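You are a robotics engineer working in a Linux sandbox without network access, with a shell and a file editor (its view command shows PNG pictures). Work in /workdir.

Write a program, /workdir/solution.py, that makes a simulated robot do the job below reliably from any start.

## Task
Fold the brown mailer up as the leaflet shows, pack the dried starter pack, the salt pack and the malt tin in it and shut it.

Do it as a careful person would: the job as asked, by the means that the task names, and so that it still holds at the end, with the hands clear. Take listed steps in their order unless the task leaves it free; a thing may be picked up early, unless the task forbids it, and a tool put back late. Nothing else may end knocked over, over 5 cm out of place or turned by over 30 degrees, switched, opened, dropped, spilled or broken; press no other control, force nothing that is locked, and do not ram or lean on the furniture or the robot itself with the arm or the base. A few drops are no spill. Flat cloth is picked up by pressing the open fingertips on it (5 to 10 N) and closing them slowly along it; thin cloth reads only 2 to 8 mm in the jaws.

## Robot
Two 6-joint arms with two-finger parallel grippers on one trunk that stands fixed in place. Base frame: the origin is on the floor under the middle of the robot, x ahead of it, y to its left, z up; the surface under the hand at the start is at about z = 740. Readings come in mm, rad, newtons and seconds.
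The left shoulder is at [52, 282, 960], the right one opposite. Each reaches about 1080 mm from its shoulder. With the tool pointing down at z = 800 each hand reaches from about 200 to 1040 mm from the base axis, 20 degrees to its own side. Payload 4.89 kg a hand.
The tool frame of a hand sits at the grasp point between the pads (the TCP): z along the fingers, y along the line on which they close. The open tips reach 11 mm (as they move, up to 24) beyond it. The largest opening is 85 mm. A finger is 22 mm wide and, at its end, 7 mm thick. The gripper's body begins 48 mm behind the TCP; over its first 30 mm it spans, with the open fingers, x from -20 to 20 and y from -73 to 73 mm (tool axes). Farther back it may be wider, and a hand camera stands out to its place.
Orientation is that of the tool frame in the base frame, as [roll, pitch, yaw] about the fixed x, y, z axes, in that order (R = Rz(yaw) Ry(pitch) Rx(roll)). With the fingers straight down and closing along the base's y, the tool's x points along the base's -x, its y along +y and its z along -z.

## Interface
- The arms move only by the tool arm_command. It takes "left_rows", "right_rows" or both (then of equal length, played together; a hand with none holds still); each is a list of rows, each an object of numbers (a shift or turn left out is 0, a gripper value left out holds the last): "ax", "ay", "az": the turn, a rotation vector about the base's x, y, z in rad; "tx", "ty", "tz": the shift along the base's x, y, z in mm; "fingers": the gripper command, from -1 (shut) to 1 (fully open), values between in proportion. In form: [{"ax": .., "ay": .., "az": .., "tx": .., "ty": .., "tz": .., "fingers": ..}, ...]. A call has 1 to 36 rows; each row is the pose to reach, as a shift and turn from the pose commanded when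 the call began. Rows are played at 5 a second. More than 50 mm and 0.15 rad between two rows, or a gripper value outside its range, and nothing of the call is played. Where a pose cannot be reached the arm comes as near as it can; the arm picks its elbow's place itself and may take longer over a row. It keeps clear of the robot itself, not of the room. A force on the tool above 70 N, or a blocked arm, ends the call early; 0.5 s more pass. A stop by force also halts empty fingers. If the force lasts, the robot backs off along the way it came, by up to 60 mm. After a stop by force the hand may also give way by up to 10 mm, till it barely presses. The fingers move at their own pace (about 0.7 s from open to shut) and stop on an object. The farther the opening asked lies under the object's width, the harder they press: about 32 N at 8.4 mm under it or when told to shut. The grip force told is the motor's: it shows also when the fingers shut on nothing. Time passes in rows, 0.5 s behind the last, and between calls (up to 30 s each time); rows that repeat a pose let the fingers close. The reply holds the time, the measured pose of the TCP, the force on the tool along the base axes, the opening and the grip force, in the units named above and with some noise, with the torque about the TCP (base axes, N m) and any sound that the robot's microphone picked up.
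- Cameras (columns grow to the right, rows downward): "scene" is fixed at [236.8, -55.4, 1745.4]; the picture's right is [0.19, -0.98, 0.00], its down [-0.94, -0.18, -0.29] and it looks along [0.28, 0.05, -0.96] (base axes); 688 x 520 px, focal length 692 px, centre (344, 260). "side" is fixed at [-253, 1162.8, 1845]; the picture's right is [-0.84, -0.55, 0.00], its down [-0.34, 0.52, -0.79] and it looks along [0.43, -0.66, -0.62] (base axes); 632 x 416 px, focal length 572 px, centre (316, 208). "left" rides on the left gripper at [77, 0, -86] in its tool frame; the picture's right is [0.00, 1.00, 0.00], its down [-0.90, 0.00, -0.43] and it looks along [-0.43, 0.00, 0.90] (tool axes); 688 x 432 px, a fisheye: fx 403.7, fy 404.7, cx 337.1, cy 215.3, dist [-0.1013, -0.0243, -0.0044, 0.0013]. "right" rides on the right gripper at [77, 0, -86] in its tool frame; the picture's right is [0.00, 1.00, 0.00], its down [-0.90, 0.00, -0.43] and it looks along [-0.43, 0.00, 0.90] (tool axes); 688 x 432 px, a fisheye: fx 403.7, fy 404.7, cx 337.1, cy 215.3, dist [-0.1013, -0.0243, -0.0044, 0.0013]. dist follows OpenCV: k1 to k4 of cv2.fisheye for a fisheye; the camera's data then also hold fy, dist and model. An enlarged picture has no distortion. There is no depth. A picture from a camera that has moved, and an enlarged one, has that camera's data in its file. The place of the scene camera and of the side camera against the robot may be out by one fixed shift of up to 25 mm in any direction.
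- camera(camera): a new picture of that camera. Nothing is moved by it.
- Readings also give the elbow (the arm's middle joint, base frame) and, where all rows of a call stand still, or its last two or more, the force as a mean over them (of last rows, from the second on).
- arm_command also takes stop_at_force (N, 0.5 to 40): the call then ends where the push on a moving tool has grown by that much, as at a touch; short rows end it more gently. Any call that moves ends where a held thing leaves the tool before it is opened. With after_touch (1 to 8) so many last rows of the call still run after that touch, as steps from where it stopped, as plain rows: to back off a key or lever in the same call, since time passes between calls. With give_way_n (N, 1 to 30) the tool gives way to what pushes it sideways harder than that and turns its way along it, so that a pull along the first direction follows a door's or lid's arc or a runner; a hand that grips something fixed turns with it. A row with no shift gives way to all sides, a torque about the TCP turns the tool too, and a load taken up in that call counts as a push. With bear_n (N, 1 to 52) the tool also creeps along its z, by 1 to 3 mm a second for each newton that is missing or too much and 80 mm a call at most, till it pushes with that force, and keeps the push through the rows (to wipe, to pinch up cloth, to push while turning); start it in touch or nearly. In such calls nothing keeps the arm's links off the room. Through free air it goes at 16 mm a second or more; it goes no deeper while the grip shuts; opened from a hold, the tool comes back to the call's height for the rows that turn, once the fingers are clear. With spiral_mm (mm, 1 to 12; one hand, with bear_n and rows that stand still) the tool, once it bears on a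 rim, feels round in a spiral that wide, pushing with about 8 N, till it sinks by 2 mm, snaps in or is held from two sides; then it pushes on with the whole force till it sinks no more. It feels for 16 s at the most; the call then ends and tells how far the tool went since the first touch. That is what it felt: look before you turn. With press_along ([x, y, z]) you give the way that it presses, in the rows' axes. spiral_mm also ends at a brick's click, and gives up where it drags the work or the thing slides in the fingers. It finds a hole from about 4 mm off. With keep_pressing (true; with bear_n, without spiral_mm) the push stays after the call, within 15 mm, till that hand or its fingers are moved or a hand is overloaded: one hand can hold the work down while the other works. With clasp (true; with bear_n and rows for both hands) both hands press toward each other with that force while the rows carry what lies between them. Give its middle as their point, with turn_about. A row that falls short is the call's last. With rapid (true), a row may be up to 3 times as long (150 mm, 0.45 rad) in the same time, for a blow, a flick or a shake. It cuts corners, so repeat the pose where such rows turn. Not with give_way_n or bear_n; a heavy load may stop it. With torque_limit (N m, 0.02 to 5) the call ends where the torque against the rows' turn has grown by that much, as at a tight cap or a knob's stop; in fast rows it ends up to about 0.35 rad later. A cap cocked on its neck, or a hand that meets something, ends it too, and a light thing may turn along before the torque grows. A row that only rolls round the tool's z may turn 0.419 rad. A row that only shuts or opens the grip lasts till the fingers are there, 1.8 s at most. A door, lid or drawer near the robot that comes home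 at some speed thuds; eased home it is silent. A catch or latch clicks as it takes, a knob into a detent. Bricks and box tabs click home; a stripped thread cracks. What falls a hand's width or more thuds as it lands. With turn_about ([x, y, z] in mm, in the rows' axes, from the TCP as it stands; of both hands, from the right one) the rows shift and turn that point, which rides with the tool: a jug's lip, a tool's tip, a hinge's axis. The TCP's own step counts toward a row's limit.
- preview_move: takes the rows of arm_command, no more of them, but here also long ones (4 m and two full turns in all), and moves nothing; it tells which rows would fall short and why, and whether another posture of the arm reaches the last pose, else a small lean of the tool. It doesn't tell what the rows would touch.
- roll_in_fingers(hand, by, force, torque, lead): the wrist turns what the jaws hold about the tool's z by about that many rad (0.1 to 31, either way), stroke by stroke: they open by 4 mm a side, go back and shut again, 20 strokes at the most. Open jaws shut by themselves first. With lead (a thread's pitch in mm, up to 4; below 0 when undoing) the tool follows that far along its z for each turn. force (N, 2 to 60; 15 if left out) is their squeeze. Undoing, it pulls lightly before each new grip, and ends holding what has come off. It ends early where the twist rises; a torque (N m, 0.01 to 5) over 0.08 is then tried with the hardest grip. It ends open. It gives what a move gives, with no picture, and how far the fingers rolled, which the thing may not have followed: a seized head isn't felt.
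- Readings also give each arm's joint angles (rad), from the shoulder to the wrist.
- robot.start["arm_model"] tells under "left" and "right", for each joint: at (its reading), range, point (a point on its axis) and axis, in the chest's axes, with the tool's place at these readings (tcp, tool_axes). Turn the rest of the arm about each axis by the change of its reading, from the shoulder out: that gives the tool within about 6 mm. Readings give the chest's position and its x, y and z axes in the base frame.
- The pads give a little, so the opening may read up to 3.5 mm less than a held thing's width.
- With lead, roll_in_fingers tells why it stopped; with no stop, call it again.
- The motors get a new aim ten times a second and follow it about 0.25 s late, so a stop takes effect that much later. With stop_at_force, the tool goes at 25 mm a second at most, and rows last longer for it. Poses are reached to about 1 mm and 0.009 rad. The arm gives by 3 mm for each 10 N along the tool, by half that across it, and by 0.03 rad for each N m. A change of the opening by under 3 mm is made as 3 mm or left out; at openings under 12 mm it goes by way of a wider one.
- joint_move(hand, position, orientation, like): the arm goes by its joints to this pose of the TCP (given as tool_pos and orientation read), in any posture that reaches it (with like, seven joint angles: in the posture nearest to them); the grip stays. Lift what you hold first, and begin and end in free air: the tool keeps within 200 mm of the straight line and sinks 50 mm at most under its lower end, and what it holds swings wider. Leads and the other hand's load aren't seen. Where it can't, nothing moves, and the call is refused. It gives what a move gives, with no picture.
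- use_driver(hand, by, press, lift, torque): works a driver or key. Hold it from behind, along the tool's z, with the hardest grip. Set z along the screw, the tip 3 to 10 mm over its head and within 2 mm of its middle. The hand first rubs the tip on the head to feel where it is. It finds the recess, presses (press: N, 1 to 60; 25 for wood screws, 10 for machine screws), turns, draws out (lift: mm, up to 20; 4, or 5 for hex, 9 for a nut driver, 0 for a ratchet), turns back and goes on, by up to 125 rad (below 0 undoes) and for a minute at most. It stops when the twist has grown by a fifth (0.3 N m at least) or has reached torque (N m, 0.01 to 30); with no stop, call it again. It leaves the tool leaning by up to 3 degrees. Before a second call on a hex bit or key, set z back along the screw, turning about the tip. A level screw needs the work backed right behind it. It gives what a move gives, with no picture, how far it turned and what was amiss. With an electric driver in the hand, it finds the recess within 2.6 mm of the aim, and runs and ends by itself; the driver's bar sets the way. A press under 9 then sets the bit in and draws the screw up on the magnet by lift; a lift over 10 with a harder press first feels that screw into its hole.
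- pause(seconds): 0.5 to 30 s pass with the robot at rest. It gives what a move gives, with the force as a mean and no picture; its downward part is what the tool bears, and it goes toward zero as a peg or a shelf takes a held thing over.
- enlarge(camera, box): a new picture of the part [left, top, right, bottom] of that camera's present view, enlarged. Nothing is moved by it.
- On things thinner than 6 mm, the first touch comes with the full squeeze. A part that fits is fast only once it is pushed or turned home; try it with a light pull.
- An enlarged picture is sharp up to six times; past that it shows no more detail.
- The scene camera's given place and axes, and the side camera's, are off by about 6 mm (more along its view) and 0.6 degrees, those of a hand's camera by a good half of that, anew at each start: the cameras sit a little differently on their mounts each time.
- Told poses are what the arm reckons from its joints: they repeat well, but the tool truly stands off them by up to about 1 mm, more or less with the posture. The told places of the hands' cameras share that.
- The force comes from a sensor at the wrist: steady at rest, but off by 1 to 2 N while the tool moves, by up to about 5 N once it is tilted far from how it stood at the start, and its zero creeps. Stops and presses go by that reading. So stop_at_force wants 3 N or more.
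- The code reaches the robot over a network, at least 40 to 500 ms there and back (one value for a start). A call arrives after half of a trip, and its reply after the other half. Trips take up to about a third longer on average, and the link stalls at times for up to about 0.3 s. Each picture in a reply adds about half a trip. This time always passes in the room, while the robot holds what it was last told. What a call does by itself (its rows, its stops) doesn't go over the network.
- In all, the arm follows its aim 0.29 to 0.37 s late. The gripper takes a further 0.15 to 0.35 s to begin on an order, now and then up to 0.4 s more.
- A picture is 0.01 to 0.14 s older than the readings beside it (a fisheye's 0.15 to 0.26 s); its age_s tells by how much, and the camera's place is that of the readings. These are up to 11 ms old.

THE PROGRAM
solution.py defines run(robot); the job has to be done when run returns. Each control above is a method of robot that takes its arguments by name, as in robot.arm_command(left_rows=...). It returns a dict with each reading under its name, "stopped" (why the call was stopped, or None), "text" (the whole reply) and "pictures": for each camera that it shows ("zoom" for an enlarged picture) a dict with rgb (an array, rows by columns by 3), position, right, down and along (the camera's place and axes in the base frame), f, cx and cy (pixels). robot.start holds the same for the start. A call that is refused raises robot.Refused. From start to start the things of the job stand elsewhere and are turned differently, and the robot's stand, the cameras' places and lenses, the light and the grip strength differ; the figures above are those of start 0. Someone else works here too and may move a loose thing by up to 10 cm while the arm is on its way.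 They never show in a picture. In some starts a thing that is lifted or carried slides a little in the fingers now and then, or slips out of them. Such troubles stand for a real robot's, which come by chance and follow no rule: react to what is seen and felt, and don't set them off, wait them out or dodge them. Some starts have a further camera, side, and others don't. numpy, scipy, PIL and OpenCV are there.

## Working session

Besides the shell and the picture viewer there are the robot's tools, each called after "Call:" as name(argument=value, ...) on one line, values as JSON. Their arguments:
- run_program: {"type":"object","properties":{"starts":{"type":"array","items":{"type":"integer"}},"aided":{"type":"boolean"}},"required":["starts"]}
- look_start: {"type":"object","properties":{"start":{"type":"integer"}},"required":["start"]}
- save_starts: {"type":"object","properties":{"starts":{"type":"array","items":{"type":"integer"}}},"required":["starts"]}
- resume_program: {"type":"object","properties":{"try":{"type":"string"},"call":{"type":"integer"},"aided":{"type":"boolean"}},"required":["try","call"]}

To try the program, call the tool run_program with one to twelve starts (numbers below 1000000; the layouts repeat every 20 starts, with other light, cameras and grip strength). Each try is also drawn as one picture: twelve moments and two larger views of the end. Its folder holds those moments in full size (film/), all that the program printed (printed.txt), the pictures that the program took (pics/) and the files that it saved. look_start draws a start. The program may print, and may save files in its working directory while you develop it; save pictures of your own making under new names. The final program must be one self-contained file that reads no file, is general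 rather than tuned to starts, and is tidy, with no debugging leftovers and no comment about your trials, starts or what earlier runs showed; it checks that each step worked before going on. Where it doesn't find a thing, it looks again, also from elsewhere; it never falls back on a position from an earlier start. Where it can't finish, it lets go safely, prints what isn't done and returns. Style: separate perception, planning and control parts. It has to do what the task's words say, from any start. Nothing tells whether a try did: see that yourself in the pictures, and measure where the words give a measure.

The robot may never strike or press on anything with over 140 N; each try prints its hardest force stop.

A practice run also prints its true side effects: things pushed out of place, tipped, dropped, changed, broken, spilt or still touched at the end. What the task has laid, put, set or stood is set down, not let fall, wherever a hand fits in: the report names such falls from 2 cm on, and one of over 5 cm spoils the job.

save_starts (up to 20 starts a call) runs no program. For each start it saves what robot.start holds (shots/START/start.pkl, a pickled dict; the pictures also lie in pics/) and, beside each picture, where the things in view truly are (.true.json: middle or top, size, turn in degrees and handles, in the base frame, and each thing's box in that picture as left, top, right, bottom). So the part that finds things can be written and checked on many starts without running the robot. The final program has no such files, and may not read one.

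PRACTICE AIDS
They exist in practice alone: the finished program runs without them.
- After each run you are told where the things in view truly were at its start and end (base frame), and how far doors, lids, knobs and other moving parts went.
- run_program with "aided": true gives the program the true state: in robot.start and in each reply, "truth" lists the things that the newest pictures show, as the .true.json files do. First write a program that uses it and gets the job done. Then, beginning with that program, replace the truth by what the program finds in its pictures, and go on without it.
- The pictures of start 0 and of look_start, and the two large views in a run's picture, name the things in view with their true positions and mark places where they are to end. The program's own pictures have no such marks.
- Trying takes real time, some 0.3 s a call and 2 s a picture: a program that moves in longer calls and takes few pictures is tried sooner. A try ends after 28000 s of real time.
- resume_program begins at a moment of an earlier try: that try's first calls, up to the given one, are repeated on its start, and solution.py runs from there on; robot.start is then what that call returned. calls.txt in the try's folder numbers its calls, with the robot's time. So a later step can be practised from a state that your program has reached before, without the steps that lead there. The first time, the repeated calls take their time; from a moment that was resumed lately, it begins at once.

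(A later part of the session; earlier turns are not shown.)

```bash
cd /workdir; cat src/a_geometry.py src/c_plan.py src/d_control.py src/x_dev.py
```

```text
import re
from contextlib import suppress
from itertools import product

import cv2
import numpy as np
from scipy import ndimage, sparse
from scipy.sparse.csgraph import dijkstra
from scipy.spatial.transform import Rotation

# ======================================================================================
# Geometry: small helpers, the gripper and the mailer (mm and degrees throughout)
# ======================================================================================

U, V, UP = np.eye(3)
SIDE = {"left": -1, "right": 1}
OTHER = {"left": "right", "right": "left"}


class Trouble(Exception):
    """A step could not be done."""


def vec(*values):
    return np.array(values, float)


def unit(v):
    return np.asarray(v, float) / np.linalg.norm(v)


def sin(degrees):
    return np.sin(np.radians(degrees))


def cos(degrees):
    return np.cos(np.radians(degrees))


def wrap(degrees, period=360.0):
    return (degrees + period / 2) % period - period / 2


def turn(axis, degrees):
    return Rotation.from_rotvec(unit(axis) * np.radians(degrees)).as_matrix()


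def blend(first, last, part):
    """The orientation that lies so far on the way from one to the other."""
    return Rotation.from_rotvec(Rotation.from_matrix(last @ first.T).as_rotvec() * part).as_matrix() @ first


def sweep(first, last, step):
    return np.linspace(first, last, int(np.ceil(abs(last - first) / step)) + 1)


class Frame:
    """A place and an orientation."""

    def __init__(self, origin, axes):
        self.origin, self.axes = np.asarray(origin, float), np.asarray(axes, float)

    @classmethod
    def level(cls, x, y, z, yaw):
        return cls((x, y, z), turn(UP, yaw))

    @property
    def yaw(self):
        return np.degrees(np.arctan2(self.axes[1, 0], self.axes[0, 0]))

    def __mul__(self, other):
        return Frame(self.world(other.origin), self.axes @ other.axes)

    def inverse(self):
        return Frame(-self.origin @ self.axes, self.axes.T)

    def world(self, points):
        return np.asarray(points) @ self.axes.T + self.origin

    def local(self, points):
        return (np.asarray(points) - self.origin) @ self.axes

    def moved(self, shift):
        return Frame(self.origin + shift, self.axes)

    def drawn_back(self, distance):
        return self.moved(-distance * self.axes[:, 2])


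PAD_HALF_WIDTH, PAD_THICKNESS = 11.0, 6.7


def tip_length(opening):
    """How far the fingertips reach beyond the TCP at this opening."""
    return np.sqrt(57.5 ** 2 - (opening / 2 - 5.5) ** 2) - 33.0


def stance(camera, lean_u=0.0, lean_v=0.0):
    """Tool axes with the fingers down, the wrist leaning so, and the camera toward `camera`."""
    z = -unit((np.tan(np.radians(lean_u)), np.tan(np.radians(lean_v)), 1.0))
    x = unit(camera - z * (camera @ z))
    return np.column_stack([x, np.cross(z, x), z])


def tip_at(point, axes, opening=0.0):
    """The tool pose with the middle between the fingertips at `point`."""
    return Frame(point - axes[:, 2] * tip_length(opening), axes)


def tip_against(point, push, axes, opening=0.0):
    """The tool pose whose fingertips, moving along `push`, just reach `point`."""
    reach = PAD_HALF_WIDTH * abs(axes[:, 0] @ push) + (opening / 2 + PAD_THICKNESS) * abs(axes[:, 1] @ push)
    return tip_at(point - reach * push, axes, opening)


# The mailer's frame lies on the table under the middle of its base: u runs along the base to the
# right, v across it toward the lid. Outlines are those of the flat blank.
CARD = 3.0
HALF_DEPTH, HALF_LENGTH, EAR_HINGE, WING_HINGE, WALL, LID = 51.6, 93.4, 90.0, 82.0, 61.0, 99.6


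def both_halves(half):
    return half + [(-u, v) for u, v in half[::-1]]


def describe_mailer():
    """For each panel: the one it hangs on, a point of its crease, the way out from there, its outline."""
    panels = {
        "base": (None, (0, 0), V, both_halves([(93.4, -51.6), (93.4, 51.6)])),
        "front": ("base", (0, -51.6), -V, both_halves([(5, -103), (12, -112.6), (90, -112.6), (90, -51.6)])),
        "back": ("base", (0, 51.6), V, both_halves([(90, 51.6), (90, 112.6)])),
        "lid": ("back", (0, 112.6), V, both_halves([(82, 112.6), (82, 212.2)])),
        "flap": ("lid", (0, 212.2), V, both_halves([(77.5, 212.2), (77.5, 244.5), (74.6, 255.5), (66.5, 263.6), (55.5, 266.5)])),
    }
    ear = [(90, 54.5), (137.5, 54.5), (137.5, 94), (112, 110), (90, 110)]
    wing = [(82, 114.5), (92, 115.5), (108, 123), (124, 139), (134, 157), (134, 187), (82, 206)]
    for hand, s in SIDE.items():
        for name, parent, hinge, outline in (
                ("back ear", "back", 90, ear),
                ("front ear", "front", 90, [(u, -v) for u, v in ear]),
                ("wing", "lid", 82, wing),
                ("outer", "base", 93.4, [(93.4, -53), (154.4, -53), (154.4, 53), (93.4, 53)]),
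                ("top", hand + " outer", 154.4, [(154.4, -49), (161.3, -49), (161.3, 49), (154.4, 49)]),
                ("inner", hand + " top", 161.3, [(161.3, -49), (220.3, -46), (220.3, 46), (161.3, 49)])):
            panels[f"{hand} {name}"] = (parent, (s * hinge, 0), s * U, [(s * u, v) for u, v in outline])
    return panels


def dotted(outline, spacing=6.0):
    """Points all round an outline, its corners among them."""
    corners = np.array(outline, float)
    return np.vstack([np.linspace(a, b, int(np.linalg.norm(b - a) / spacing) + 1, endpoint=False)
                      for a, b in zip(corners, np.roll(corners, -1, axis=0))])


PANELS = describe_mailer()
CREASES = list(PANELS)[1:]
FLAT_FACES = {name: [np.insert(dotted(panel[3]), 2, z, axis=1) for z in (0, CARD)] for name, panel in PANELS.items()}


def mailer_faces(angles):
    """The outlines of both faces of every panel, with the creases bent by these angles."""
    frames = {"base": Frame(np.zeros(3), np.eye(3))}
    for name, angle in zip(CREASES, angles):
        parent, hinge, out, _ = PANELS[name]
        hinge, spin = vec(*hinge, CARD / 2), turn(vec(out[1], -out[0], 0), angle)
        frames[name] = frames[parent] * Frame(hinge - spin @ hinge, spin)
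    return [frames[name].world(face) for name in PANELS for face in FLAT_FACES[name]]


# The things to pack: width and length (a round one has none), and their common height.
THINGS = {"malt tin": (46.0, None), "dried starter pack": (45.0, 70.0), "salt pack": (40.0, 65.0)}
THING_HEIGHT = 17.0


def thing_outline(name, z):
    """A thing's outline at this height, its width along x."""
    width, length = THINGS[name]
    if length:
        outline = dotted(both_halves([(width / 2, -length / 2), (width / 2, length / 2)]))
    else:
        outline = width / 2 * np.c_[cos(np.arange(0, 360, 15)), sin(np.arange(0, 360, 15))]
    return np.insert(outline, 2, z, axis=1)


ASIDE = {"left": Frame((200, 880, TABLE + 300), stance(V - 0.5 * U, -12, 30)),
         "right": Frame((430, -660, TABLE + 300), stance(-V - 0.3 * U))}


def park_pose(hand, box):
    s = SIDE[hand]
    return Frame.level(*box.origin, -90) * tip_at(vec(s * 250, -10, 180), stance(s * U - 0.3 * V, s * 36))


def wall_pinch(u, camera, lean, angle):
    """The tool pose that pinches the front wall when that stands at `angle`."""
    foot, spin = vec(0, -HALF_DEPTH, CARD / 2), turn(U, 90 - angle)
    return Frame(foot - spin @ foot, spin) * tip_at(vec(u, -HALF_DEPTH, 36), stance(camera, lean), CARD)


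def slide_pinch(side):
    return wall_pinch(side * 28, side * U, 0, 86)


def patch(u_first, u_last, v_first, v_last):
    return np.array([(u_first, v_first, 0), (u_last, v_first, 0), (u_last, v_last, 0), (u_first, v_last, 0)], float)


BLANK_MIDDLE = vec(0, 77, 0)
PRISING, PRISING_SPOT, HOLDING_SPOT = stance(-V, 0, 3), vec(0, -131, 0), vec(0, 20, CARD)

# For each stage: the area in which both arms reach all round the mailer, and the room that the hands need there.
STATIONS = {
    "walls": ([(316, 130), (316, 250), (420, 320), (480, 320), (480, 110), (340, 110)], [patch(-220, 30, 200, 300)]),
    "sides": ([(433, 275), (450, 330), (500, 330), (500, 275)],
              [patch(-245, 245, -100, 130), patch(-290, 290, -36, -16), patch(-380, 380, -40, -10), patch(-150, 150, 0, 160)]),
    "lid": ([(415, 180), (415, 240), (450, 260), (500, 250), (500, 180)], [patch(-160, 160, -130, 150)]),
}


class Planner:
    """Chooses poses and routes from the arms' reach and the map of the table."""

    def __init__(self, arms):
        self.arms, self.table = arms, None

    def viewpoints(self, hand, box):
        """Poses from which this hand's camera sees the whole blank, from two sides."""
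        middle, arm = box.world(BLANK_MIDDLE), self.arms[hand]
        home = unit((arm.points[0] - middle) * (1, 1, 0))
        poses = [Frame(middle + 30 * home + 67 * way + UP * 310, stance(way)) for way in (turn(UP, a) @ home for a in (-75, 75))]
        return [pose for pose in poses if arm.follow([pose])]

    def _room_behind(self, capsules):
        """How far an arm keeps from the leaflet, which leans away from it."""
        ends, radii = np.vstack(capsules[:2]), np.tile(capsules[2], 2)
        return np.min(self.table.back + np.minimum(0.4 * (ends[:, 2] - TABLE), 150) - ends[:, 0] - radii)

    def overhang(self, point):
        """How much too near the table's edge this point is for a fingertip to stand there."""
        column = np.clip(int(self.table.cells(point)[0]), 0, self.table.edge.shape[1] - 1)
        return self.table.edge[0, column] + 18 - point[0]

    def prise(self, box):
        """Which hand lifts the front wall, where along its edge, and how the other hand leans as it holds the base."""
        options = []
        for lifter, u in product(SIDE, (28, -28, 60, -60)):
            arm, holder = self.arms[lifter], self.arms[OTHER[lifter]]
            path = [box * tip_at(PRISING_SPOT + (u, v, z), PRISING) for v, z in ((0, 110), (0, 0), (91, 45))]
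            lifting = [arm.capsules(joints) for joints in arm.follow(path)]
            if len(lifting) < len(path) or self.overhang(path[1].origin) > 0:
                continue
            cramp = max(0, 400 - np.linalg.norm((path[1].origin - arm.points[0])[:2]))  # near its foot an arm touches harshly
            for azimuth, side in product(range(10, 180, 20), (1, -1)):
                lean = vec(cos(azimuth), sin(azimuth), 0)
                axes = turn(np.cross(UP, lean), 30) @ stance(side * lean)
                reached = holder.follow([box * tip_at(HOLDING_SPOT + UP * z, axes) for z in (90, 0)])
                if len(reached) == 2:
                    holding = holder.capsules(reached[-1])
                    apart = min(gaps(holding, each).min() for each in lifting)
                    behind = min(map(self._room_behind, [holding, *lifting]))
                    options.append((min(apart, 65) + 2 * min(behind, 15) - abs(u) / 10 - cramp / 4 + side, lifter, u, axes))
        if not options:
            raise Trouble("the blank is out of reach")
        return max(options, key=lambda option: option[0])[1:]

    def _costs(self, outlines, yaw, pivot):
        """For each cell of the map, how bad it is to have the mailer's point `pivot` there."""
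        table, spin = self.table, turn(UP, yaw)
        shapes = [((each - pivot) @ spin.T)[:, 1::-1] / table.CELL for each in outlines]
        half = int(np.abs(np.vstack(shapes)).max()) + 1
        room = cv2.erode(table.clearance, paint([each + half for each in shapes], (2 * half + 1,) * 2), borderType=cv2.BORDER_REPLICATE)
        support = table.SPOTS[..., 0] - (spin @ pivot)[0] - table.edge
        return (np.maximum(24 - room, 0) ** 2 + np.maximum(80 - support, 0) ** 2) / 50

    def _strain(self, points):
        """How awkward it is for the better placed arm to reach down to these points."""
        left, right = self.arms["left"], self.arms["right"]
        away = lambda point: np.linalg.norm((points - point)[..., :2], axis=-1)
        shoulder = left.forward(left.solve(ASIDE["left"]))[1][1]
        with_right = np.max([np.abs(away(right.points[0]) - 580) - 280, 225 - away(shoulder)], 0)
        by_deck = np.maximum(ROBOT_FRONT + 85 - points[..., 0], 0)
        return np.maximum(np.minimum(with_right, 345 - away(left.points[0])), by_deck) ** 2 / 10

    def station(self, stage, box, outlines):
        """Where the mailer is to lie for a stage of the work."""
        (corners, room), spots = STATIONS[stage], self.table.SPOTS
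        costs = np.linalg.norm(spots[..., :2] - np.mean(corners, 0), axis=-1) / 200
        costs += 2 * self._costs(outlines, -90, np.zeros(3)) + sum(self._costs([each], -90, np.zeros(3)) for each in room)
        costs[paint([self.table.cells(np.insert(corners, 2, 0, axis=1))], costs.shape) == 0] = np.inf
        return Frame.level(*spots.reshape(-1, 3)[np.argmin(costs)], -90)

    def route(self, box, goal, outlines):
        """Frames through which the mailer slides and turns to the goal, keeping off all else and on the table."""
        if np.linalg.norm(goal.origin - box.origin) < 12 and abs(wrap(goal.yaw - box.yaw)) < 3:
            return []
        outlines = outlines + [patch(-90, 90, -125, 0)]
        corners = np.vstack(outlines)
        pivot = vec(0, (corners[:, 1].min() + corners[:, 1].max()) / 2, 0)
        yaws, part = np.arange(0, 360, 10), np.s_[10:-20:2, 50:-30:2]
        spots = self.table.SPOTS[part]
        costs = 1 + np.array([self._costs(outlines, yaw, pivot)[part] + self._strain(spots + turn(UP, yaw) @ (-V * HALF_DEPTH - pivot))
                              for yaw in yaws])
        nodes = np.arange(costs.size).reshape(costs.shape)
        links = []
        for k, i, j in product((0, 1), (-1, 0, 1), (-1, 0, 1)):
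            here = nodes[:, 1:-1, 1:-1].ravel()
            there = np.roll(nodes, (k, i, j), (0, 1, 2))[:, 1:-1, 1:-1].ravel()
            if (k, i, j) > (0, 0, 0):
                links.append((np.linalg.norm((2 * k, i, j)) * (costs.flat[here] + costs.flat[there]), here, there))
        lengths, heres, theres = map(np.concatenate, zip(*links))

        def node(frame):
            nearest = np.argmin(np.linalg.norm(spots - frame.world(pivot), axis=-1))
            return nodes[int(round(frame.yaw / 10)) % len(yaws)].flat[nearest]

        graph = sparse.csr_matrix((lengths, (heres, theres)), (costs.size,) * 2)
        onward = dijkstra(graph, directed=False, indices=node(goal), return_predecessors=True)[1]
        frames, at = [], onward[node(box)]
        while at >= 0 and at != node(goal):
            k, i, j = np.unravel_index(at, costs.shape)
            frames.append(Frame.level(*(spots[i, j] - turn(UP, yaws[k]) @ pivot), yaws[k]))
            at = onward[at]
        return frames + [goal]

    def slide(self, box, route):
        """The hand and side of the wall that take the blank farthest along a route, and that part of the route."""
        options = []
        for hand, side in product(("right", "left"), (1, -1)):
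            pinch = slide_pinch(side)
            idle = self.arms[OTHER[hand]]
            path = [box * pinch.moved(UP * 100)] + [frame * pinch for frame in [box, *route]]
            reached = self.arms[hand].follow(path, other_arm=idle.capsules(idle.solve(ASIDE[OTHER[hand]])))
            options.append((hand, side, route[:max(0, len(reached) - 2)]))
        hand, side, part = max(options, key=lambda option: len(option[2]))
        if not part:
            raise Trouble("neither hand can slide the blank")
        return hand, side, part

    def grasp(self, name, thing, grip):
        """Of the ways to take a thing with the tool at `grip` in its frame, the handiest for the right arm.

        Where the wrist is at its limit, the jaws may come a little askew: they square the thing up as they close."""
        arm, options = self.arms["right"], []
        ways = product((0, 180), (0, 9, -9)) if THINGS[name][1] else product(range(0, 360, 30), [0])
        for spin, skew in ways:
            pose = thing * Frame.level(0, 0, 0, spin + skew) * grip
            reached = arm.follow([pose.moved(UP * 110), pose])
            if len(reached) == 2:
                cramp = max(0, 50 - arm.own_gap(arm.capsules(reached[-1])))
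                options.append((abs(wrap(thing.yaw + spin + 90)) + 8 * cramp + 4 * abs(skew), pose))
        if not options:
            raise Trouble(f"the {name} is out of reach")
        return min(options, key=lambda option: option[0])[1]

# ======================================================================================
# Control: moving the two hands
# ======================================================================================

class Hands:
    """Turns paths of tool poses into the robot's rows and keeps the latest readings."""

    def __init__(self, robot):
        self.robot, self.reply = robot, robot.start
        self.arms = {hand: Arm(robot.start, hand) for hand in SIDE}
        self.aim = {hand: self.pose(hand) for hand in SIDE}
        self.clicks = 0

    def pose(self, hand):
        axes = Rotation.from_euler("xyz", self.reply[hand + "_orientation"]).as_matrix()
        return Frame(self.reply[hand + "_tool_pos"], axes)

    def force(self, hand):
        return np.array(self.reply[hand + "_force"], float)

    def opening(self, hand):
        return float(self.reply[hand + "_gripper_width"])

    def wait(self, seconds):
        self.reply = self.robot.pause(seconds=seconds)

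    def _steps(self, hand, path, step):
        """Cuts a path of poses, or (pose, opening) pairs, into steps that one row can make."""
        here, steps = self.aim[hand], []
        for stop in path:
            there, opening = stop if isinstance(stop, tuple) else (stop, None)
            shift = there.origin - here.origin
            spin = Rotation.from_matrix(there.axes @ here.axes.T).as_rotvec()
            count = max(1, int(np.ceil(max(np.linalg.norm(shift) / step, np.linalg.norm(spin) / 0.145) - 1e-6)))
            for part in np.arange(1, count + 1) / count:
                axes = Rotation.from_rotvec(spin * part).as_matrix() @ here.axes
                steps.append((Frame(here.origin + shift * part, axes), opening))
            here = there
        return steps

    def _row(self, hand, pose, opening):
        start = self.aim[hand]
        spin = Rotation.from_matrix(pose.axes @ start.axes.T).as_rotvec()
        row = dict(zip(("tx", "ty", "tz", "ax", "ay", "az"), map(float, np.r_[pose.origin - start.origin, spin])))
        if opening is not None:
            row["fingers"] = float(np.clip(opening / 42.5 - 1, -1, 1))
        return row

    def play(self, paths, step=48.0, **options):
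        """Moves the hands along their paths together; returns why it stopped early, or None."""
        steps = {hand: self._steps(hand, path, step) for hand, path in paths.items()}
        first, count = 0, max(map(len, steps.values()))
        while first < count:
            part = {hand: [each[min(i, len(each) - 1)] for i in range(first, min(first + 36, count))]
                    for hand, each in steps.items()}
            rows = {hand + "_rows": [self._row(hand, *each) for each in part[hand]] for hand in part}
            self.reply = self.robot.arm_command(**rows, **options)
            self.clicks += "click" in self.reply["text"]
            stopped = self.reply["stopped"]
            if not stopped:
                self.aim.update({hand: part[hand][-1][0] for hand in part})
                first += 36
                continue
            self.aim = {hand: self.pose(hand) for hand in SIDE}
            if "left the tool" not in stopped:
                return stopped
            first += int(re.search(r"row (\d+)", stopped).group(1)) - 1
            rest = {hand: each[min(first, len(each) - 1):] for hand, each in steps.items()}
            return self.play(rest, step, **options)
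        return None

    def move(self, hand, path, step=48.0):
        stopped = self.play({hand: path}, step)
        if stopped:
            raise Trouble(f"the {hand} hand was stopped: {stopped}")

    def travel(self, hand, path, step=48.0, within=8.0):
        """A move that ends in free air, where the reading of the pose can be taken as the aim."""
        self.move(hand, path, step)
        miss = np.linalg.norm(self.pose(hand).origin - self.aim[hand].origin)
        self.aim[hand] = self.pose(hand)
        if miss > within:
            raise Trouble(f"the {hand} hand fell {miss:.0f} mm short")

    def swing(self, hand, pose, opening=None):
        """Travels straight to a pose, the wrist turning the way round that its joints allow."""
        path = self.arms[hand].transit(np.array(self.reply[hand + "_joint angles"])[Arm.JOINTS], self.aim[hand], pose)
        self.travel(hand, [(each, opening) for each in path])

    def press(self, hand, touch, force):
        """Goes down past the pose `touch`, where the hand meets something, until it bears `force`."""
        along = touch.axes[:, 2]
        give = -0.18 * UP - 0.13 * along * along[2]  # mm for each N; the arm is softer along the tool
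        free = self.force(hand)[2]
        pose = touch.moved(give * force)
        self.move(hand, [touch.moved(UP * 2), pose], step=12)
        for _ in range(3):
            missing = force - (self.force(hand)[2] - free)
            if abs(missing) < np.clip(0.2 * force, 1.2, 3.0):
                break
            pose = pose.moved(give * missing)
            self.move(hand, [pose])
        return pose

    def skim(self, hand, touch):
        """Feels for the table near the pose `touch` and returns the pose that just clears it."""
        self.move(hand, [touch.moved(UP * 2)] * 3)
        free = self.force(hand)[2]
        for height in np.arange(1.0, -4.0, -0.5):
            self.move(hand, [touch.moved(UP * height)] * 3)
            borne = self.force(hand)[2] - free
            if borne > 1.2:
                return touch.moved(UP * (height + 0.3 * borne + 0.2))
        raise Trouble("the table was not felt")

    def grip(self, hand, opening):
        self.move(hand, [(self.aim[hand], opening)] * 6)
        return self.opening(hand)


# ---------------- development only ----------------
import pickle, traceback
np.set_printoptions(precision=1, suppress=True, linewidth=250)
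def short(n): return ''.join(w[0] for w in n.split()) if n!='lid' else n
PIV={'back wall':(0,51.6),'front wall':(0,-51.6),'left outer wall':(-93.4,0),'right outer wall':(93.4,0)}
MINE={'fw':'front','bw':'back','lid':'lid','tf':'flap',**{h[0]+k:f'{h} {n}' for h in SIDE for k,n in dict(be='back ear',fe='front ear',lw='wing',ow='outer',wt='top',iw='inner').items()}}
class Spy:
    def __init__(s,robot):
        s.r=robot; s.T={}; s.n=0; s.t=0; s.f=open('log.txt','w'); s.g=open('all.txt','w'); s.ang={}; s.saved=[]; s.job=None; s.pics=[]
    def say(s,*a): print('%4d t%3.0f'%(s.n,s.t),*a,file=s.f,flush=True)
    def __getattr__(s,n):
        f=getattr(s.r,n)
        if n in('start','Refused'): return f
        def g(**k):
            s.n+=1; r=f(**k); s.t=r.get('time',s.t); now={t['name'].replace('brown mailer ',''):t for t in r.get('truth',[])}
            s.T={**s.T,**now} if n in('camera','enlarge') else now
            if n in('camera','enlarge'): s.pics.append(s.n); s.saved.append(dict(n=s.n,cam=k['camera'],truth=now,state=s.job.eyes.tracker.state.copy()))
            else:
                x=' | '.join(l for l in r['text'].split('\n') if l.strip() and not l.startswith(('time','left_','right_','chest','left joints allow','right joints allow','stops so far','hardest press')) and 'as much as was asked' not in l)
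                print(s.n,'t%.0f'%s.t,n,*[(h[0],np.round(r[h+'_tool_pos']).tolist(),np.round(r[h+'_force']).tolist(),r[h+'_gripper_width']) for h in SIDE],*['%s=%.0f'%(short(k),v['now']) for k,v in now.items() if 'now' in v and short(k) in MINE],file=s.g,flush=True)
                if x: s.say('    >',(x or r['stopped'])[:230])
            return r
        return g
    def fit(s):
        T=s.T; A=[];B=[]
        for k,p in PIV.items():
            if k in T and 'pivot' in T[k]: A.append(p); B.append(T[k]['pivot'][:2])
        if 'brown mailer' in T:
            m=T['brown mailer']
            for e in(-1,0,1): A.append((e*60,0)); B.append(np.array(m['centre'][:2])+e*60*vec(cos(m['yaw']),sin(m['yaw'])))
        if len(A)<2: return None
        A=np.array(A,float);B=np.array(B,float); a,b=(A-A.mean(0))@[1,1j],(B-B.mean(0))@[1,1j]; z=np.sum(b*a.conj()); z/=abs(z); c=B.mean(0)@[1,1j]-z*(A.mean(0)@[1,1j])
        return Frame.level(c.real,c.imag,740,np.degrees(np.angle(z)))
    def state(s,est=False):
        j=s.job; f=s.fit(); now={short(k):round(v['now']) for k,v in s.T.items() if 'now' in v and short(k) in MINE}; out=[]
        ch={k:v for k,v in now.items() if abs(v-s.ang.get(k,0))>=3}; s.ang.update(ch)
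        if f and j.box: d=f.local(j.box.origin); out.append('err(%.1f %.1f %.1f)'%(d[0],d[1],wrap(j.box.yaw-f.yaw)))
        m=s.T.get('brown mailer',{})
        if m and m.get('tilt',0)>2: out.append('tilt%.0f'%m['tilt'])
        out+=['%s=%d'%x for x in ch.items()]
        if est: out+=['[%s~%d/%d]'%(k,j.angle(MINE[k]),v) for k,v in now.items() if abs(j.angle(MINE[k])-v)>5]
        else: out+=['%s%s w%.1f'%(k[0].upper(),j.hands.force(k)@j.box.axes,j.hands.opening(k)) for k in SIDE if j.box and j.folder.doing[k] in('pinching','pressing')]
        return ' '.join(out)
    def watch(s,job):
        s.job=job
        def wrapup(o,name,after):
            f=getattr(o,name)
            def g(*a,**k):
                try: r=f(*a,**k)
                except Trouble as e: s.say('!!',name,e,s.state()); raise
                after(name,a,r); return r
            setattr(o,name,g)
        fr=lambda f:f and '%.0f %.0f %.0f'%(*f.origin[:2],f.yaw)
        for n in 'drag hold_down hold_front hold_under_flap hold_back back_stop carry prise_front_wall slide fold_front_wall scoop fold_back_wall fold_ear fold_wing raise_side roll seat pick put shove fold_flap tuck_in press_lid put_back'.split():
            wrapup(job.folder,n,lambda n,a,r:s.say(' ',n,a[0] if a and isinstance(a[0],str) else '',s.state(),'w%.1f'%job.hands.opening('right') if n=='pick' else ''))
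        upd=Tracker.update
        def update(k,v): s.L=0; s.L=upd(k,v); return s.L
        Tracker.update=update
        wrapup(job,'look',lambda n,a,r:s.say('look',fr(job.box),'L%d'%s.L,s.state(True)))
        wrapup(job,'gauge',lambda n,a,r:s.say('gauged',fr(job.box),s.state(True),job.eyes.tracker.state[22:].reshape(3,6).round(1).tolist()))
        wrapup(job,'map_table',lambda n,a,r:(s.say('map edge %.0f back %.0f'%(job.planner.table.edge.mean(),job.planner.table.back),{k[:4]:[fr(x) for x in v] for k,v in job.places.items()}),pickle.dump(dict(vars(job.planner.table)),open('map%d.pkl'%s.n,'wb'))))
        wrapup(job.planner,'station',lambda n,a,r:s.say('station',a[0],fr(r)))
        wrapup(job.planner,'prise',lambda n,a,r:s.say('plan',r[0],r[1],r[2][:,2]*10))
        wrapup(job.planner,'slide',lambda n,a,r:s.say('plan slide',r[0],len(r[2]),'of',len(a[1]),fr(r[2][-1])))
        def thing(n,a,r):
            t=s.T.get(a[0]); s.say('thing',a[0][:4],fr(r),t and r and 'err %s %.0f'%((r.origin-t['centre'])[:2],wrap(r.yaw+90-t['yaw'],180)))
        wrapup(job.eyes,'measure_thing',thing)
        wrapup(job.eyes,'sees_inside',lambda n,a,r:s.say('inside',a[0][:4],r,[(k[:4],(s.fit() or job.box).local(s.T[k]['centre']),round(s.T[k].get('tilt',0))) for k in THINGS if k in s.T]))
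        best=Matches.best
        def b(m):
            r=best(m); s.scores.append('%.2f'%r[1]); return r
        s.scores=[]; Matches.best=b; say=s.say
        def say2(*a): say(*a,'sc '+','.join(s.scores[-9:]) if s.scores else ''); s.scores.clear()
        s.say=say2
_run,_Job=run,Job
def run(robot):
    global Job
    spy=Spy(robot)
    def Job(r): j=_Job(r); spy.watch(j); globals().get('tweak',lambda *a:0)(j,spy); return j
    try: _run(spy)
    except Exception: traceback.print_exc(); spy.say(traceback.format_exc())
    finally: pickle.dump(spy.saved,open('saved.pkl','wb')); spy.say('end',spy.state(True))
```

```bash
cd /workdir; sed -n 150,375p src/b_vision.py; cat rep/full.py rep/ed.py
```

```text
    POSE, ANGLES, SHAPE = slice(0, 6), slice(6, 6 + len(CREASES)), 6 + len(CREASES)
    ENDS = np.cumsum([len(face) for name in PANELS for face in FLAT_FACES[name]])

    def __init__(self):
        self.state = np.zeros(self.SHAPE + 6 * len(CAMERAS))
        spread = [0] * self.SHAPE + [16] * 3 + [0.6] * 3 + ([3] * 3 + [0.35] * 3) * 2
        self.covariance = np.diag(np.square(spread))
        self.locked = set()

    @property
    def frame(self):
        return Frame.level(*self.state[:2], TABLE, self.state[5])

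    def angle(self, crease):
        return self.state[6 + CREASES.index(crease)]

    def error(self, camera, state=None):
        first = self.SHAPE + 6 * CAMERAS.index(camera)
        return (self.state if state is None else state)[first:first + 6]

    def outlines(self, state=None):
        state = self.state if state is None else state
        pose = Frame(state[:3] + UP * TABLE, turn(UP, state[5]) @ Rotation.from_euler("xy", state[3:5], degrees=True).as_matrix())
        return [pose.world(face) for face in mailer_faces(state[self.ANGLES])]

    def _reset(self, index, value, spread):
        self.state[index] = value
        self.covariance[index, :] = self.covariance[:, index] = 0
        self.covariance[index, index] = spread ** 2

    def put(self, frame, spread=5.0):
        """Starts anew from a rough place of the mailer."""
        for index, pair in enumerate(zip((*frame.origin[:2], 0, 0, 0, frame.yaw), (spread, spread, 0.4, 0.25, 0.25, spread / 3))):
            self._reset(index, *pair)
        for crease in CREASES:
            self.expect(crease, self.angle(crease), 1.5 if abs(self.angle(crease)) < 20 or crease in self.locked else 5.0)

    def expect(self, crease, angle, spread):
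        self._reset(6 + CREASES.index(crease), angle, spread)

    def agreement(self, views, state):
        """How much more card than table lies inside the mailer's outline, in square millimetres."""
        outlines, total = self.outlines(state), 0.0
        for view in views:
            mask = paint([view.project(each) for each in outlines], view.shape)
            pixel = np.linalg.norm(view.told.origin - self.frame.origin) / view.picture["f"]
            total += np.sum(view.evidence("mailer")[mask > 0]) * pixel ** 2
        return total

    def scan(self, views, crease):
        """Finds the angle of one crease from afar; where the pictures don't tell, the expected one stays."""
        index, expected = 6 + CREASES.index(crease), self.angle(crease)
        angles = np.r_[expected, np.arange(0, 101, 7)]
        states = np.tile(self.state, (len(angles), 1))
        states[:, index] = angles
        scores = [self.agreement(views, state) - 6 * abs(state[index] - expected) for state in states]
        self.expect(crease, angles[int(np.argmax(scores))], 5.0)

    def _edges(self, view, state, narrowing):
        """Outline points that lie on the silhouette: how far off the seen edge is, and how the state moves them."""
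        place = lambda points, at: view.project(points, self.error(view.camera, at))
        outlines = self.outlines(state)
        drawn = [place(each, state) for each in outlines]
        mask = paint([each * 3 + 1 for each in drawn], (view.shape[0] * 3, view.shape[1] * 3))
        pixels = np.vstack(drawn)
        normals = np.vstack([np.roll(each, -1, 0) - np.roll(each, 1, 0) for each in drawn])[:, ::-1] * (1, -1)
        normals /= np.linalg.norm(normals, axis=1, keepdims=True) + 1e-9
        clear = lambda side: sum(sample(mask, (pixels + side * far * normals) * 3 + 1) for far in (0.7, 3, 6)) == 0
        outward = clear(1).astype(int) - clear(-1)
        chosen = np.flatnonzero((outward != 0) & view.holds(pixels))
        pixels, normals = pixels[chosen], normals[chosen] * outward[chosen, None]
        points = np.vstack(outlines)[chosen]
        rates = np.zeros((len(chosen), len(state)))
        for index in range(len(state)):
            nudged = state + 0.05 * (np.arange(len(state)) == index)
            moved = np.vstack(self.outlines(nudged))[chosen] if index < self.SHAPE else points
            rates[:, index] = np.sum((place(moved, nudged) - pixels) * normals, 1) / 0.05
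        span = np.clip(3 * narrowing * np.sqrt(np.sum(rates @ self.covariance * rates, 1)), 3, 40)

        offsets, evidence = np.arange(-44, 44.1, 0.5), view.evidence("mailer")
        across = pixels[:, None] + normals[:, None] * offsets[:, None]
        profile = np.mean([sample(evidence, across + (normals[:, ::-1] * (side, -side))[:, None]) for side in (-1.5, 0, 1.5)], 0)
        inner = ndimage.correlate1d(profile, np.r_[np.linspace(1, 2, 7), np.zeros(8)] / 10.5)
        outer = ndimage.correlate1d(profile, np.r_[np.zeros(8), np.linspace(2, 1, 7)] / 10.5)
        strength = (inner - outer) * (inner > 0.4) * (outer < -0.4) * (np.abs(offsets) <= span[:, None])
        best = np.argmax(strength * (1 - 0.3 * (offsets / span[:, None]) ** 2), 1)
        seen = strength[np.arange(len(best)), best] > 0
        scale = view.picture["f"] / np.linalg.norm(points - view.told.origin, axis=1)
        weights = seen / (2 * scale + 2) ** 2 / (1 + (offsets[best] / np.maximum(span / 3, 1.2)) ** 2)
        return rates, offsets[best], weights, seen

    def update(self, views):
        """Fits the estimate to these pictures; returns the length of edge (mm) that bears it out."""
        self.covariance[self.SHAPE:, self.SHAPE:] += np.diag(np.square([0.1] * 3 + [0.01] * 3 + ([0.35] * 3 + [0.04] * 3) * 2))
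        known, state = np.linalg.inv(self.covariance), self.state.copy()
        for narrowing in (1, 0.8, 0.6, 0.4, 0.25, 0.15, 0.1, 0.05):
            rates, offsets, weights, seen = (np.concatenate(each) for each in zip(*[self._edges(view, state, narrowing) for view in views]))
            information = known + rates.T * weights @ rates
            state += np.linalg.solve(information, rates.T @ (weights * offsets) + known @ (self.state - state))
        length = 5.0 * np.sum(seen & (np.abs(offsets) < 2))
        if length < 400:
            raise Trouble("the mailer is not where it was expected")
        self.state[:], self.covariance = state, np.linalg.inv(information)
        return length


class TableMap:
    """Where the table is free, where its near edge runs and where the leaflet bars the way."""

    CELL = 8.0
    SPOTS = plane_grid((520, 150), (440, 650), CELL, TABLE)

    def __init__(self, views, mailer, things):
        x, y = self.SPOTS[..., 0], self.SPOTS[..., 1]
        seen = lambda mask: np.max([sample(mask(view), view.project(self.SPOTS)) for view in views], 0) > 0.5
        cover = lambda outlines: paint([self.cells(each) for each in outlines], x.shape) > 0
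        own = ndimage.binary_dilation(cover(mailer), iterations=2)
        self.edge = self._near_edge(seen(lambda view: view.table * (view.light > -0.35)) | own)
        free = ndimage.median_filter(seen(lambda view: view.table) | own | (x < self.edge + 12), 3)
        free &= ~cover(things) & (x > ROBOT_FRONT)
        self.clearance = self.CELL * (ndimage.distance_transform_edt(free) - ndimage.distance_transform_edt(~free)).astype(np.float32)
        broad = ndimage.binary_opening(ndimage.binary_closing(~free, iterations=3), np.ones((5, 15)))
        self.back = x[broad & (np.abs(y - 200) < 170) & (x > self.edge + 250)].min(initial=x.max())

    def cells(self, points):
        """The (column, row) of these points in the map."""
        return (np.asarray(points) - self.SPOTS[0, 0])[..., 1::-1] / self.CELL

    def _near_edge(self, table):
        """For each cell, the x of the straight line at which the table begins."""
        x, y = self.SPOTS[..., 0], self.SPOTS[..., 1]
        lines = [first + slope * y for first in np.arange(120, 480, 4) for slope in np.arange(-0.04, 0.05, 0.02)]
        return max(lines, key=lambda line: np.sum(table * ((np.abs(x - line - 20) < 20) * 1.0 - (np.abs(x - line + 20) < 20))))


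class Eyes:
    """Takes the pictures and finds the mailer and the things in them."""

    def __init__(self, robot):
        self.robot, self.tracker = robot, Tracker()
        self.scene = None

    def view(self, camera):
        view = View(camera, self.robot.camera(camera=camera)["pictures"][camera], self.tracker)
        if camera == "scene":
            self.scene = view
        return view

    def zoom(self, point, width):
        """An enlarged scene picture, so many millimetres wide, round a point."""
        size = np.array(self.scene.shape[::-1])
        box = size * min(1, width * self.scene.picture["f"] / np.linalg.norm(point - self.scene.told.origin) / size[0])
        corner = np.clip(self.scene.project(point) - box / 2, 0, size - box)
        picture = self.robot.enlarge(camera="scene", box=[int(each) for each in (*corner, *(corner + box))])["pictures"]["zoom"]
        return View("scene", picture, self.tracker)

    def _match_mailer(self, view, near, reach, span):
        outlines = mailer_faces(self.tracker.state[Tracker.ANGLES])[::2]
        return view.search("mailer", outlines[::-1], near, reach, np.arange(-span, span + 1, 3.0), 4)

    def seek_mailer(self):
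        """The mailer's rough place, anywhere on the table."""
        for camera in ("scene", "left"):
            frame, score = self._match_mailer(self.view(camera), Frame.level(470, 200, TABLE, 0), (320, 450), 180).best()
            if score > 0.4:
                return frame
        raise Trouble("the mailer was not found")

    def gauge_hand(self, hand, rough, first):
        """Learns from a picture of the flat blank how this hand's camera sits."""
        if first:
            self.tracker.put(rough)
        view = self.view(hand)
        if first:
            self.tracker.put(self._match_mailer(view, rough, 70, 6).best()[0])
        self.tracker.update([view])

    def gauge_scene(self, rough):
        """Learns how the scene camera sits, in whose newest picture the blank seemed to lie at `rough`."""
        self.tracker.error("scene")[:2] += (self.tracker.frame.origin - rough.origin)[:2]
        self.tracker.update([self.scene])

    def measure_mailer(self, expected, cameras, creases):
        """The mailer's exact place. The creases named may stand at any angle, the others about as before."""
        views = [self.zoom(expected.world((0, 40, 40)), 600)] + [self.view(camera) for camera in cameras]
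        before = {crease: self.tracker.angle(crease) for crease in creases}

        def settle(frame):
            self.tracker.put(frame)
            for crease, angle in before.items():
                self.tracker.expect(crease, angle, 5.0)
            for crease in creases:
                self.tracker.scan(views, crease)

        settle(expected)
        matches = self._match_mailer(views[0], expected, 130, 45)
        unmoved, (elsewhere, score) = matches.unmoved(), matches.best()
        if score > max(unmoved + 0.06, 0.3):
            settle(elsewhere)
            self.tracker.update(views)
            settle(self.tracker.frame)
        self.tracker.update(views)
        return self.tracker.frame

    def match_thing(self, view, name, near, reach, cell):
        outlines = [thing_outline(name, z) for z in np.linspace(0, THING_HEIGHT, 4)]
        return view.search(name, outlines, near, reach, np.arange(-90, 90, 2.0 * cell) if THINGS[name][1] else [0], cell)

    def seek_thing(self, name):
        """Likely places of a thing anywhere in the newest scene picture, the likeliest first."""
        matches = self.match_thing(self.scene, name, Frame.level(480, 50, TABLE, -90), (320, 500), 2.5)
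        places = [matches.best() for _ in range(3)]
        return [frame for frame, score in places if score > max(0.3, places[0][1] - 0.25)]

    def measure_thing(self, name, near, camera):
        """The thing's exact place as this camera sees it, or None."""
        view = self.zoom(near.origin, 420) if camera == "scene" else self.view(camera)
        rough = self.match_thing(view, name, near, 130, 2.5).best()[0]
        frame, score = self.match_thing(view, name, rough, 10, 1.0).best()
        return frame if score > 0.45 else None

    def sees_inside(self, name, box):
        """Whether the thing lies in the box."""
        view = self.zoom(box.world((0, 0, 30)), 320)
        frame, score = self.match_thing(view, name, box.moved(UP * CARD), 80, 2.0).best()
        return score > 0.3 and bool(np.all(np.abs(box.local(frame.origin)[:2]) < (72, 38)))
"""Runs solution.py on the stand-in with pictures: full.py layout [hook.py]; leaves /tmp/dry/N/log.txt, rec.pkl, film.png"""
from seen import *
import runpy,os,time
np.set_printoptions(precision=1,suppress=True,linewidth=200)
n=int(sys.argv[1]); os.makedirs(f'/tmp/dry/{n}',exist_ok=True); os.chdir(f'/tmp/dry/{n}'); os.system('rm -f map*.pkl'); s=Seen(n); t0=time.time()
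G={'__name__':'x'}; exec(compile(open('/tmp/dry/sol.py').read(),'solution.py','exec'),G); REC=[]; S={}
old=G.get('tweak')
def tweak(j,spy):
    S['j']=j; S['spy']=spy; say=spy.say
    def say2(*a):
        h={' '.join(map(str,k)) for k in s.S['hits']}; s.S['hits']={}; m=s.S['maxf']; s.S['maxf']=0
        say(*a,*(['HITS',h] if h else []),*(['maxF %.0f'%m] if m>25 else []))
        if a[0]=='look': s.snap(str(spy.n))
    spy.say=say2
    if old: old(j,spy)
G['tweak']=tweak; track=s.track
JAR=np.array([t['centre'][:2] for f in glob.glob(f'/workdir/shots/{n}/pics/*.true.json') for t in json.load(open(f))['things'] if t['name']=='lid disc'][0])+(-65,-130)
def tr(aim):
    j=S.get('j')
    if j and j.box and j.steps: REC.append((j.steps[0][0],dict(j.folder.doing),sys._getframe(5).f_code.co_name,(j.box.origin,j.box.axes),dict(aim),{h:s.S['q'][h].copy() for h in H}))
    track(aim)
    for h in H if j else ():
        A=j.hands.arms[h]; g=A.own_gap(A.capsules(s.S['q'][h]))
        if g<40: s.S['hits'].setdefault((h,'self',int(g//20*20)),0)
        a,b,r=A.capsules(s.S['q'][h]); P=a[:,None]+(b-a)[:,None]*np.linspace(0,1,12)[:,None]
        g=(np.hypot(np.maximum(0,np.linalg.norm(P[...,:2]-JAR,axis=-1)-42),np.maximum(0,P[...,2]-860))-r[:,None]).min()
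        if g<35: s.S['hits'].setdefault((h,'JAR',int(g//10*10)),0)
        if G['meets_deck'](G['Frame'](*aim[h])): s.S['hits'].setdefault((h,'DECK'),0)
s.track=tr; s.view=[((-550,-450,380),(0,20,70),dict(fov=46,W=300,Hh=220))]
if len(sys.argv)>2: exec(open(sys.argv[2]).read())
G['run'](s); pickle.dump(REC,open('rec.pkl','wb')); s.frames and s.sheet('film.png',5,30)
r=s.reply(); b=r['truth'][0]; B=G['Frame'].level(*b['centre'],b['yaw'])
print(n,'sim %.0f real %.0f'%(s.S['t'],time.time()-t0),{k:round(v) for k,v in s.angles().items() if abs(v-90)>4},[B.local(t['centre']).round() for t in r['truth'][1:4]])
def edit(p,*pairs):
    p='/workdir/src/'+p; s=open(p).read()
    for a,b in pairs:
        if isinstance(a,tuple): i=s.index(a[0]); j=s.index(a[1],i); s=s[:i]+b+s[j:]
        else: assert s.count(a)==1,(p,a,s.count(a)); s=s.replace(a,b)
    open(p,'w').write(s)
```

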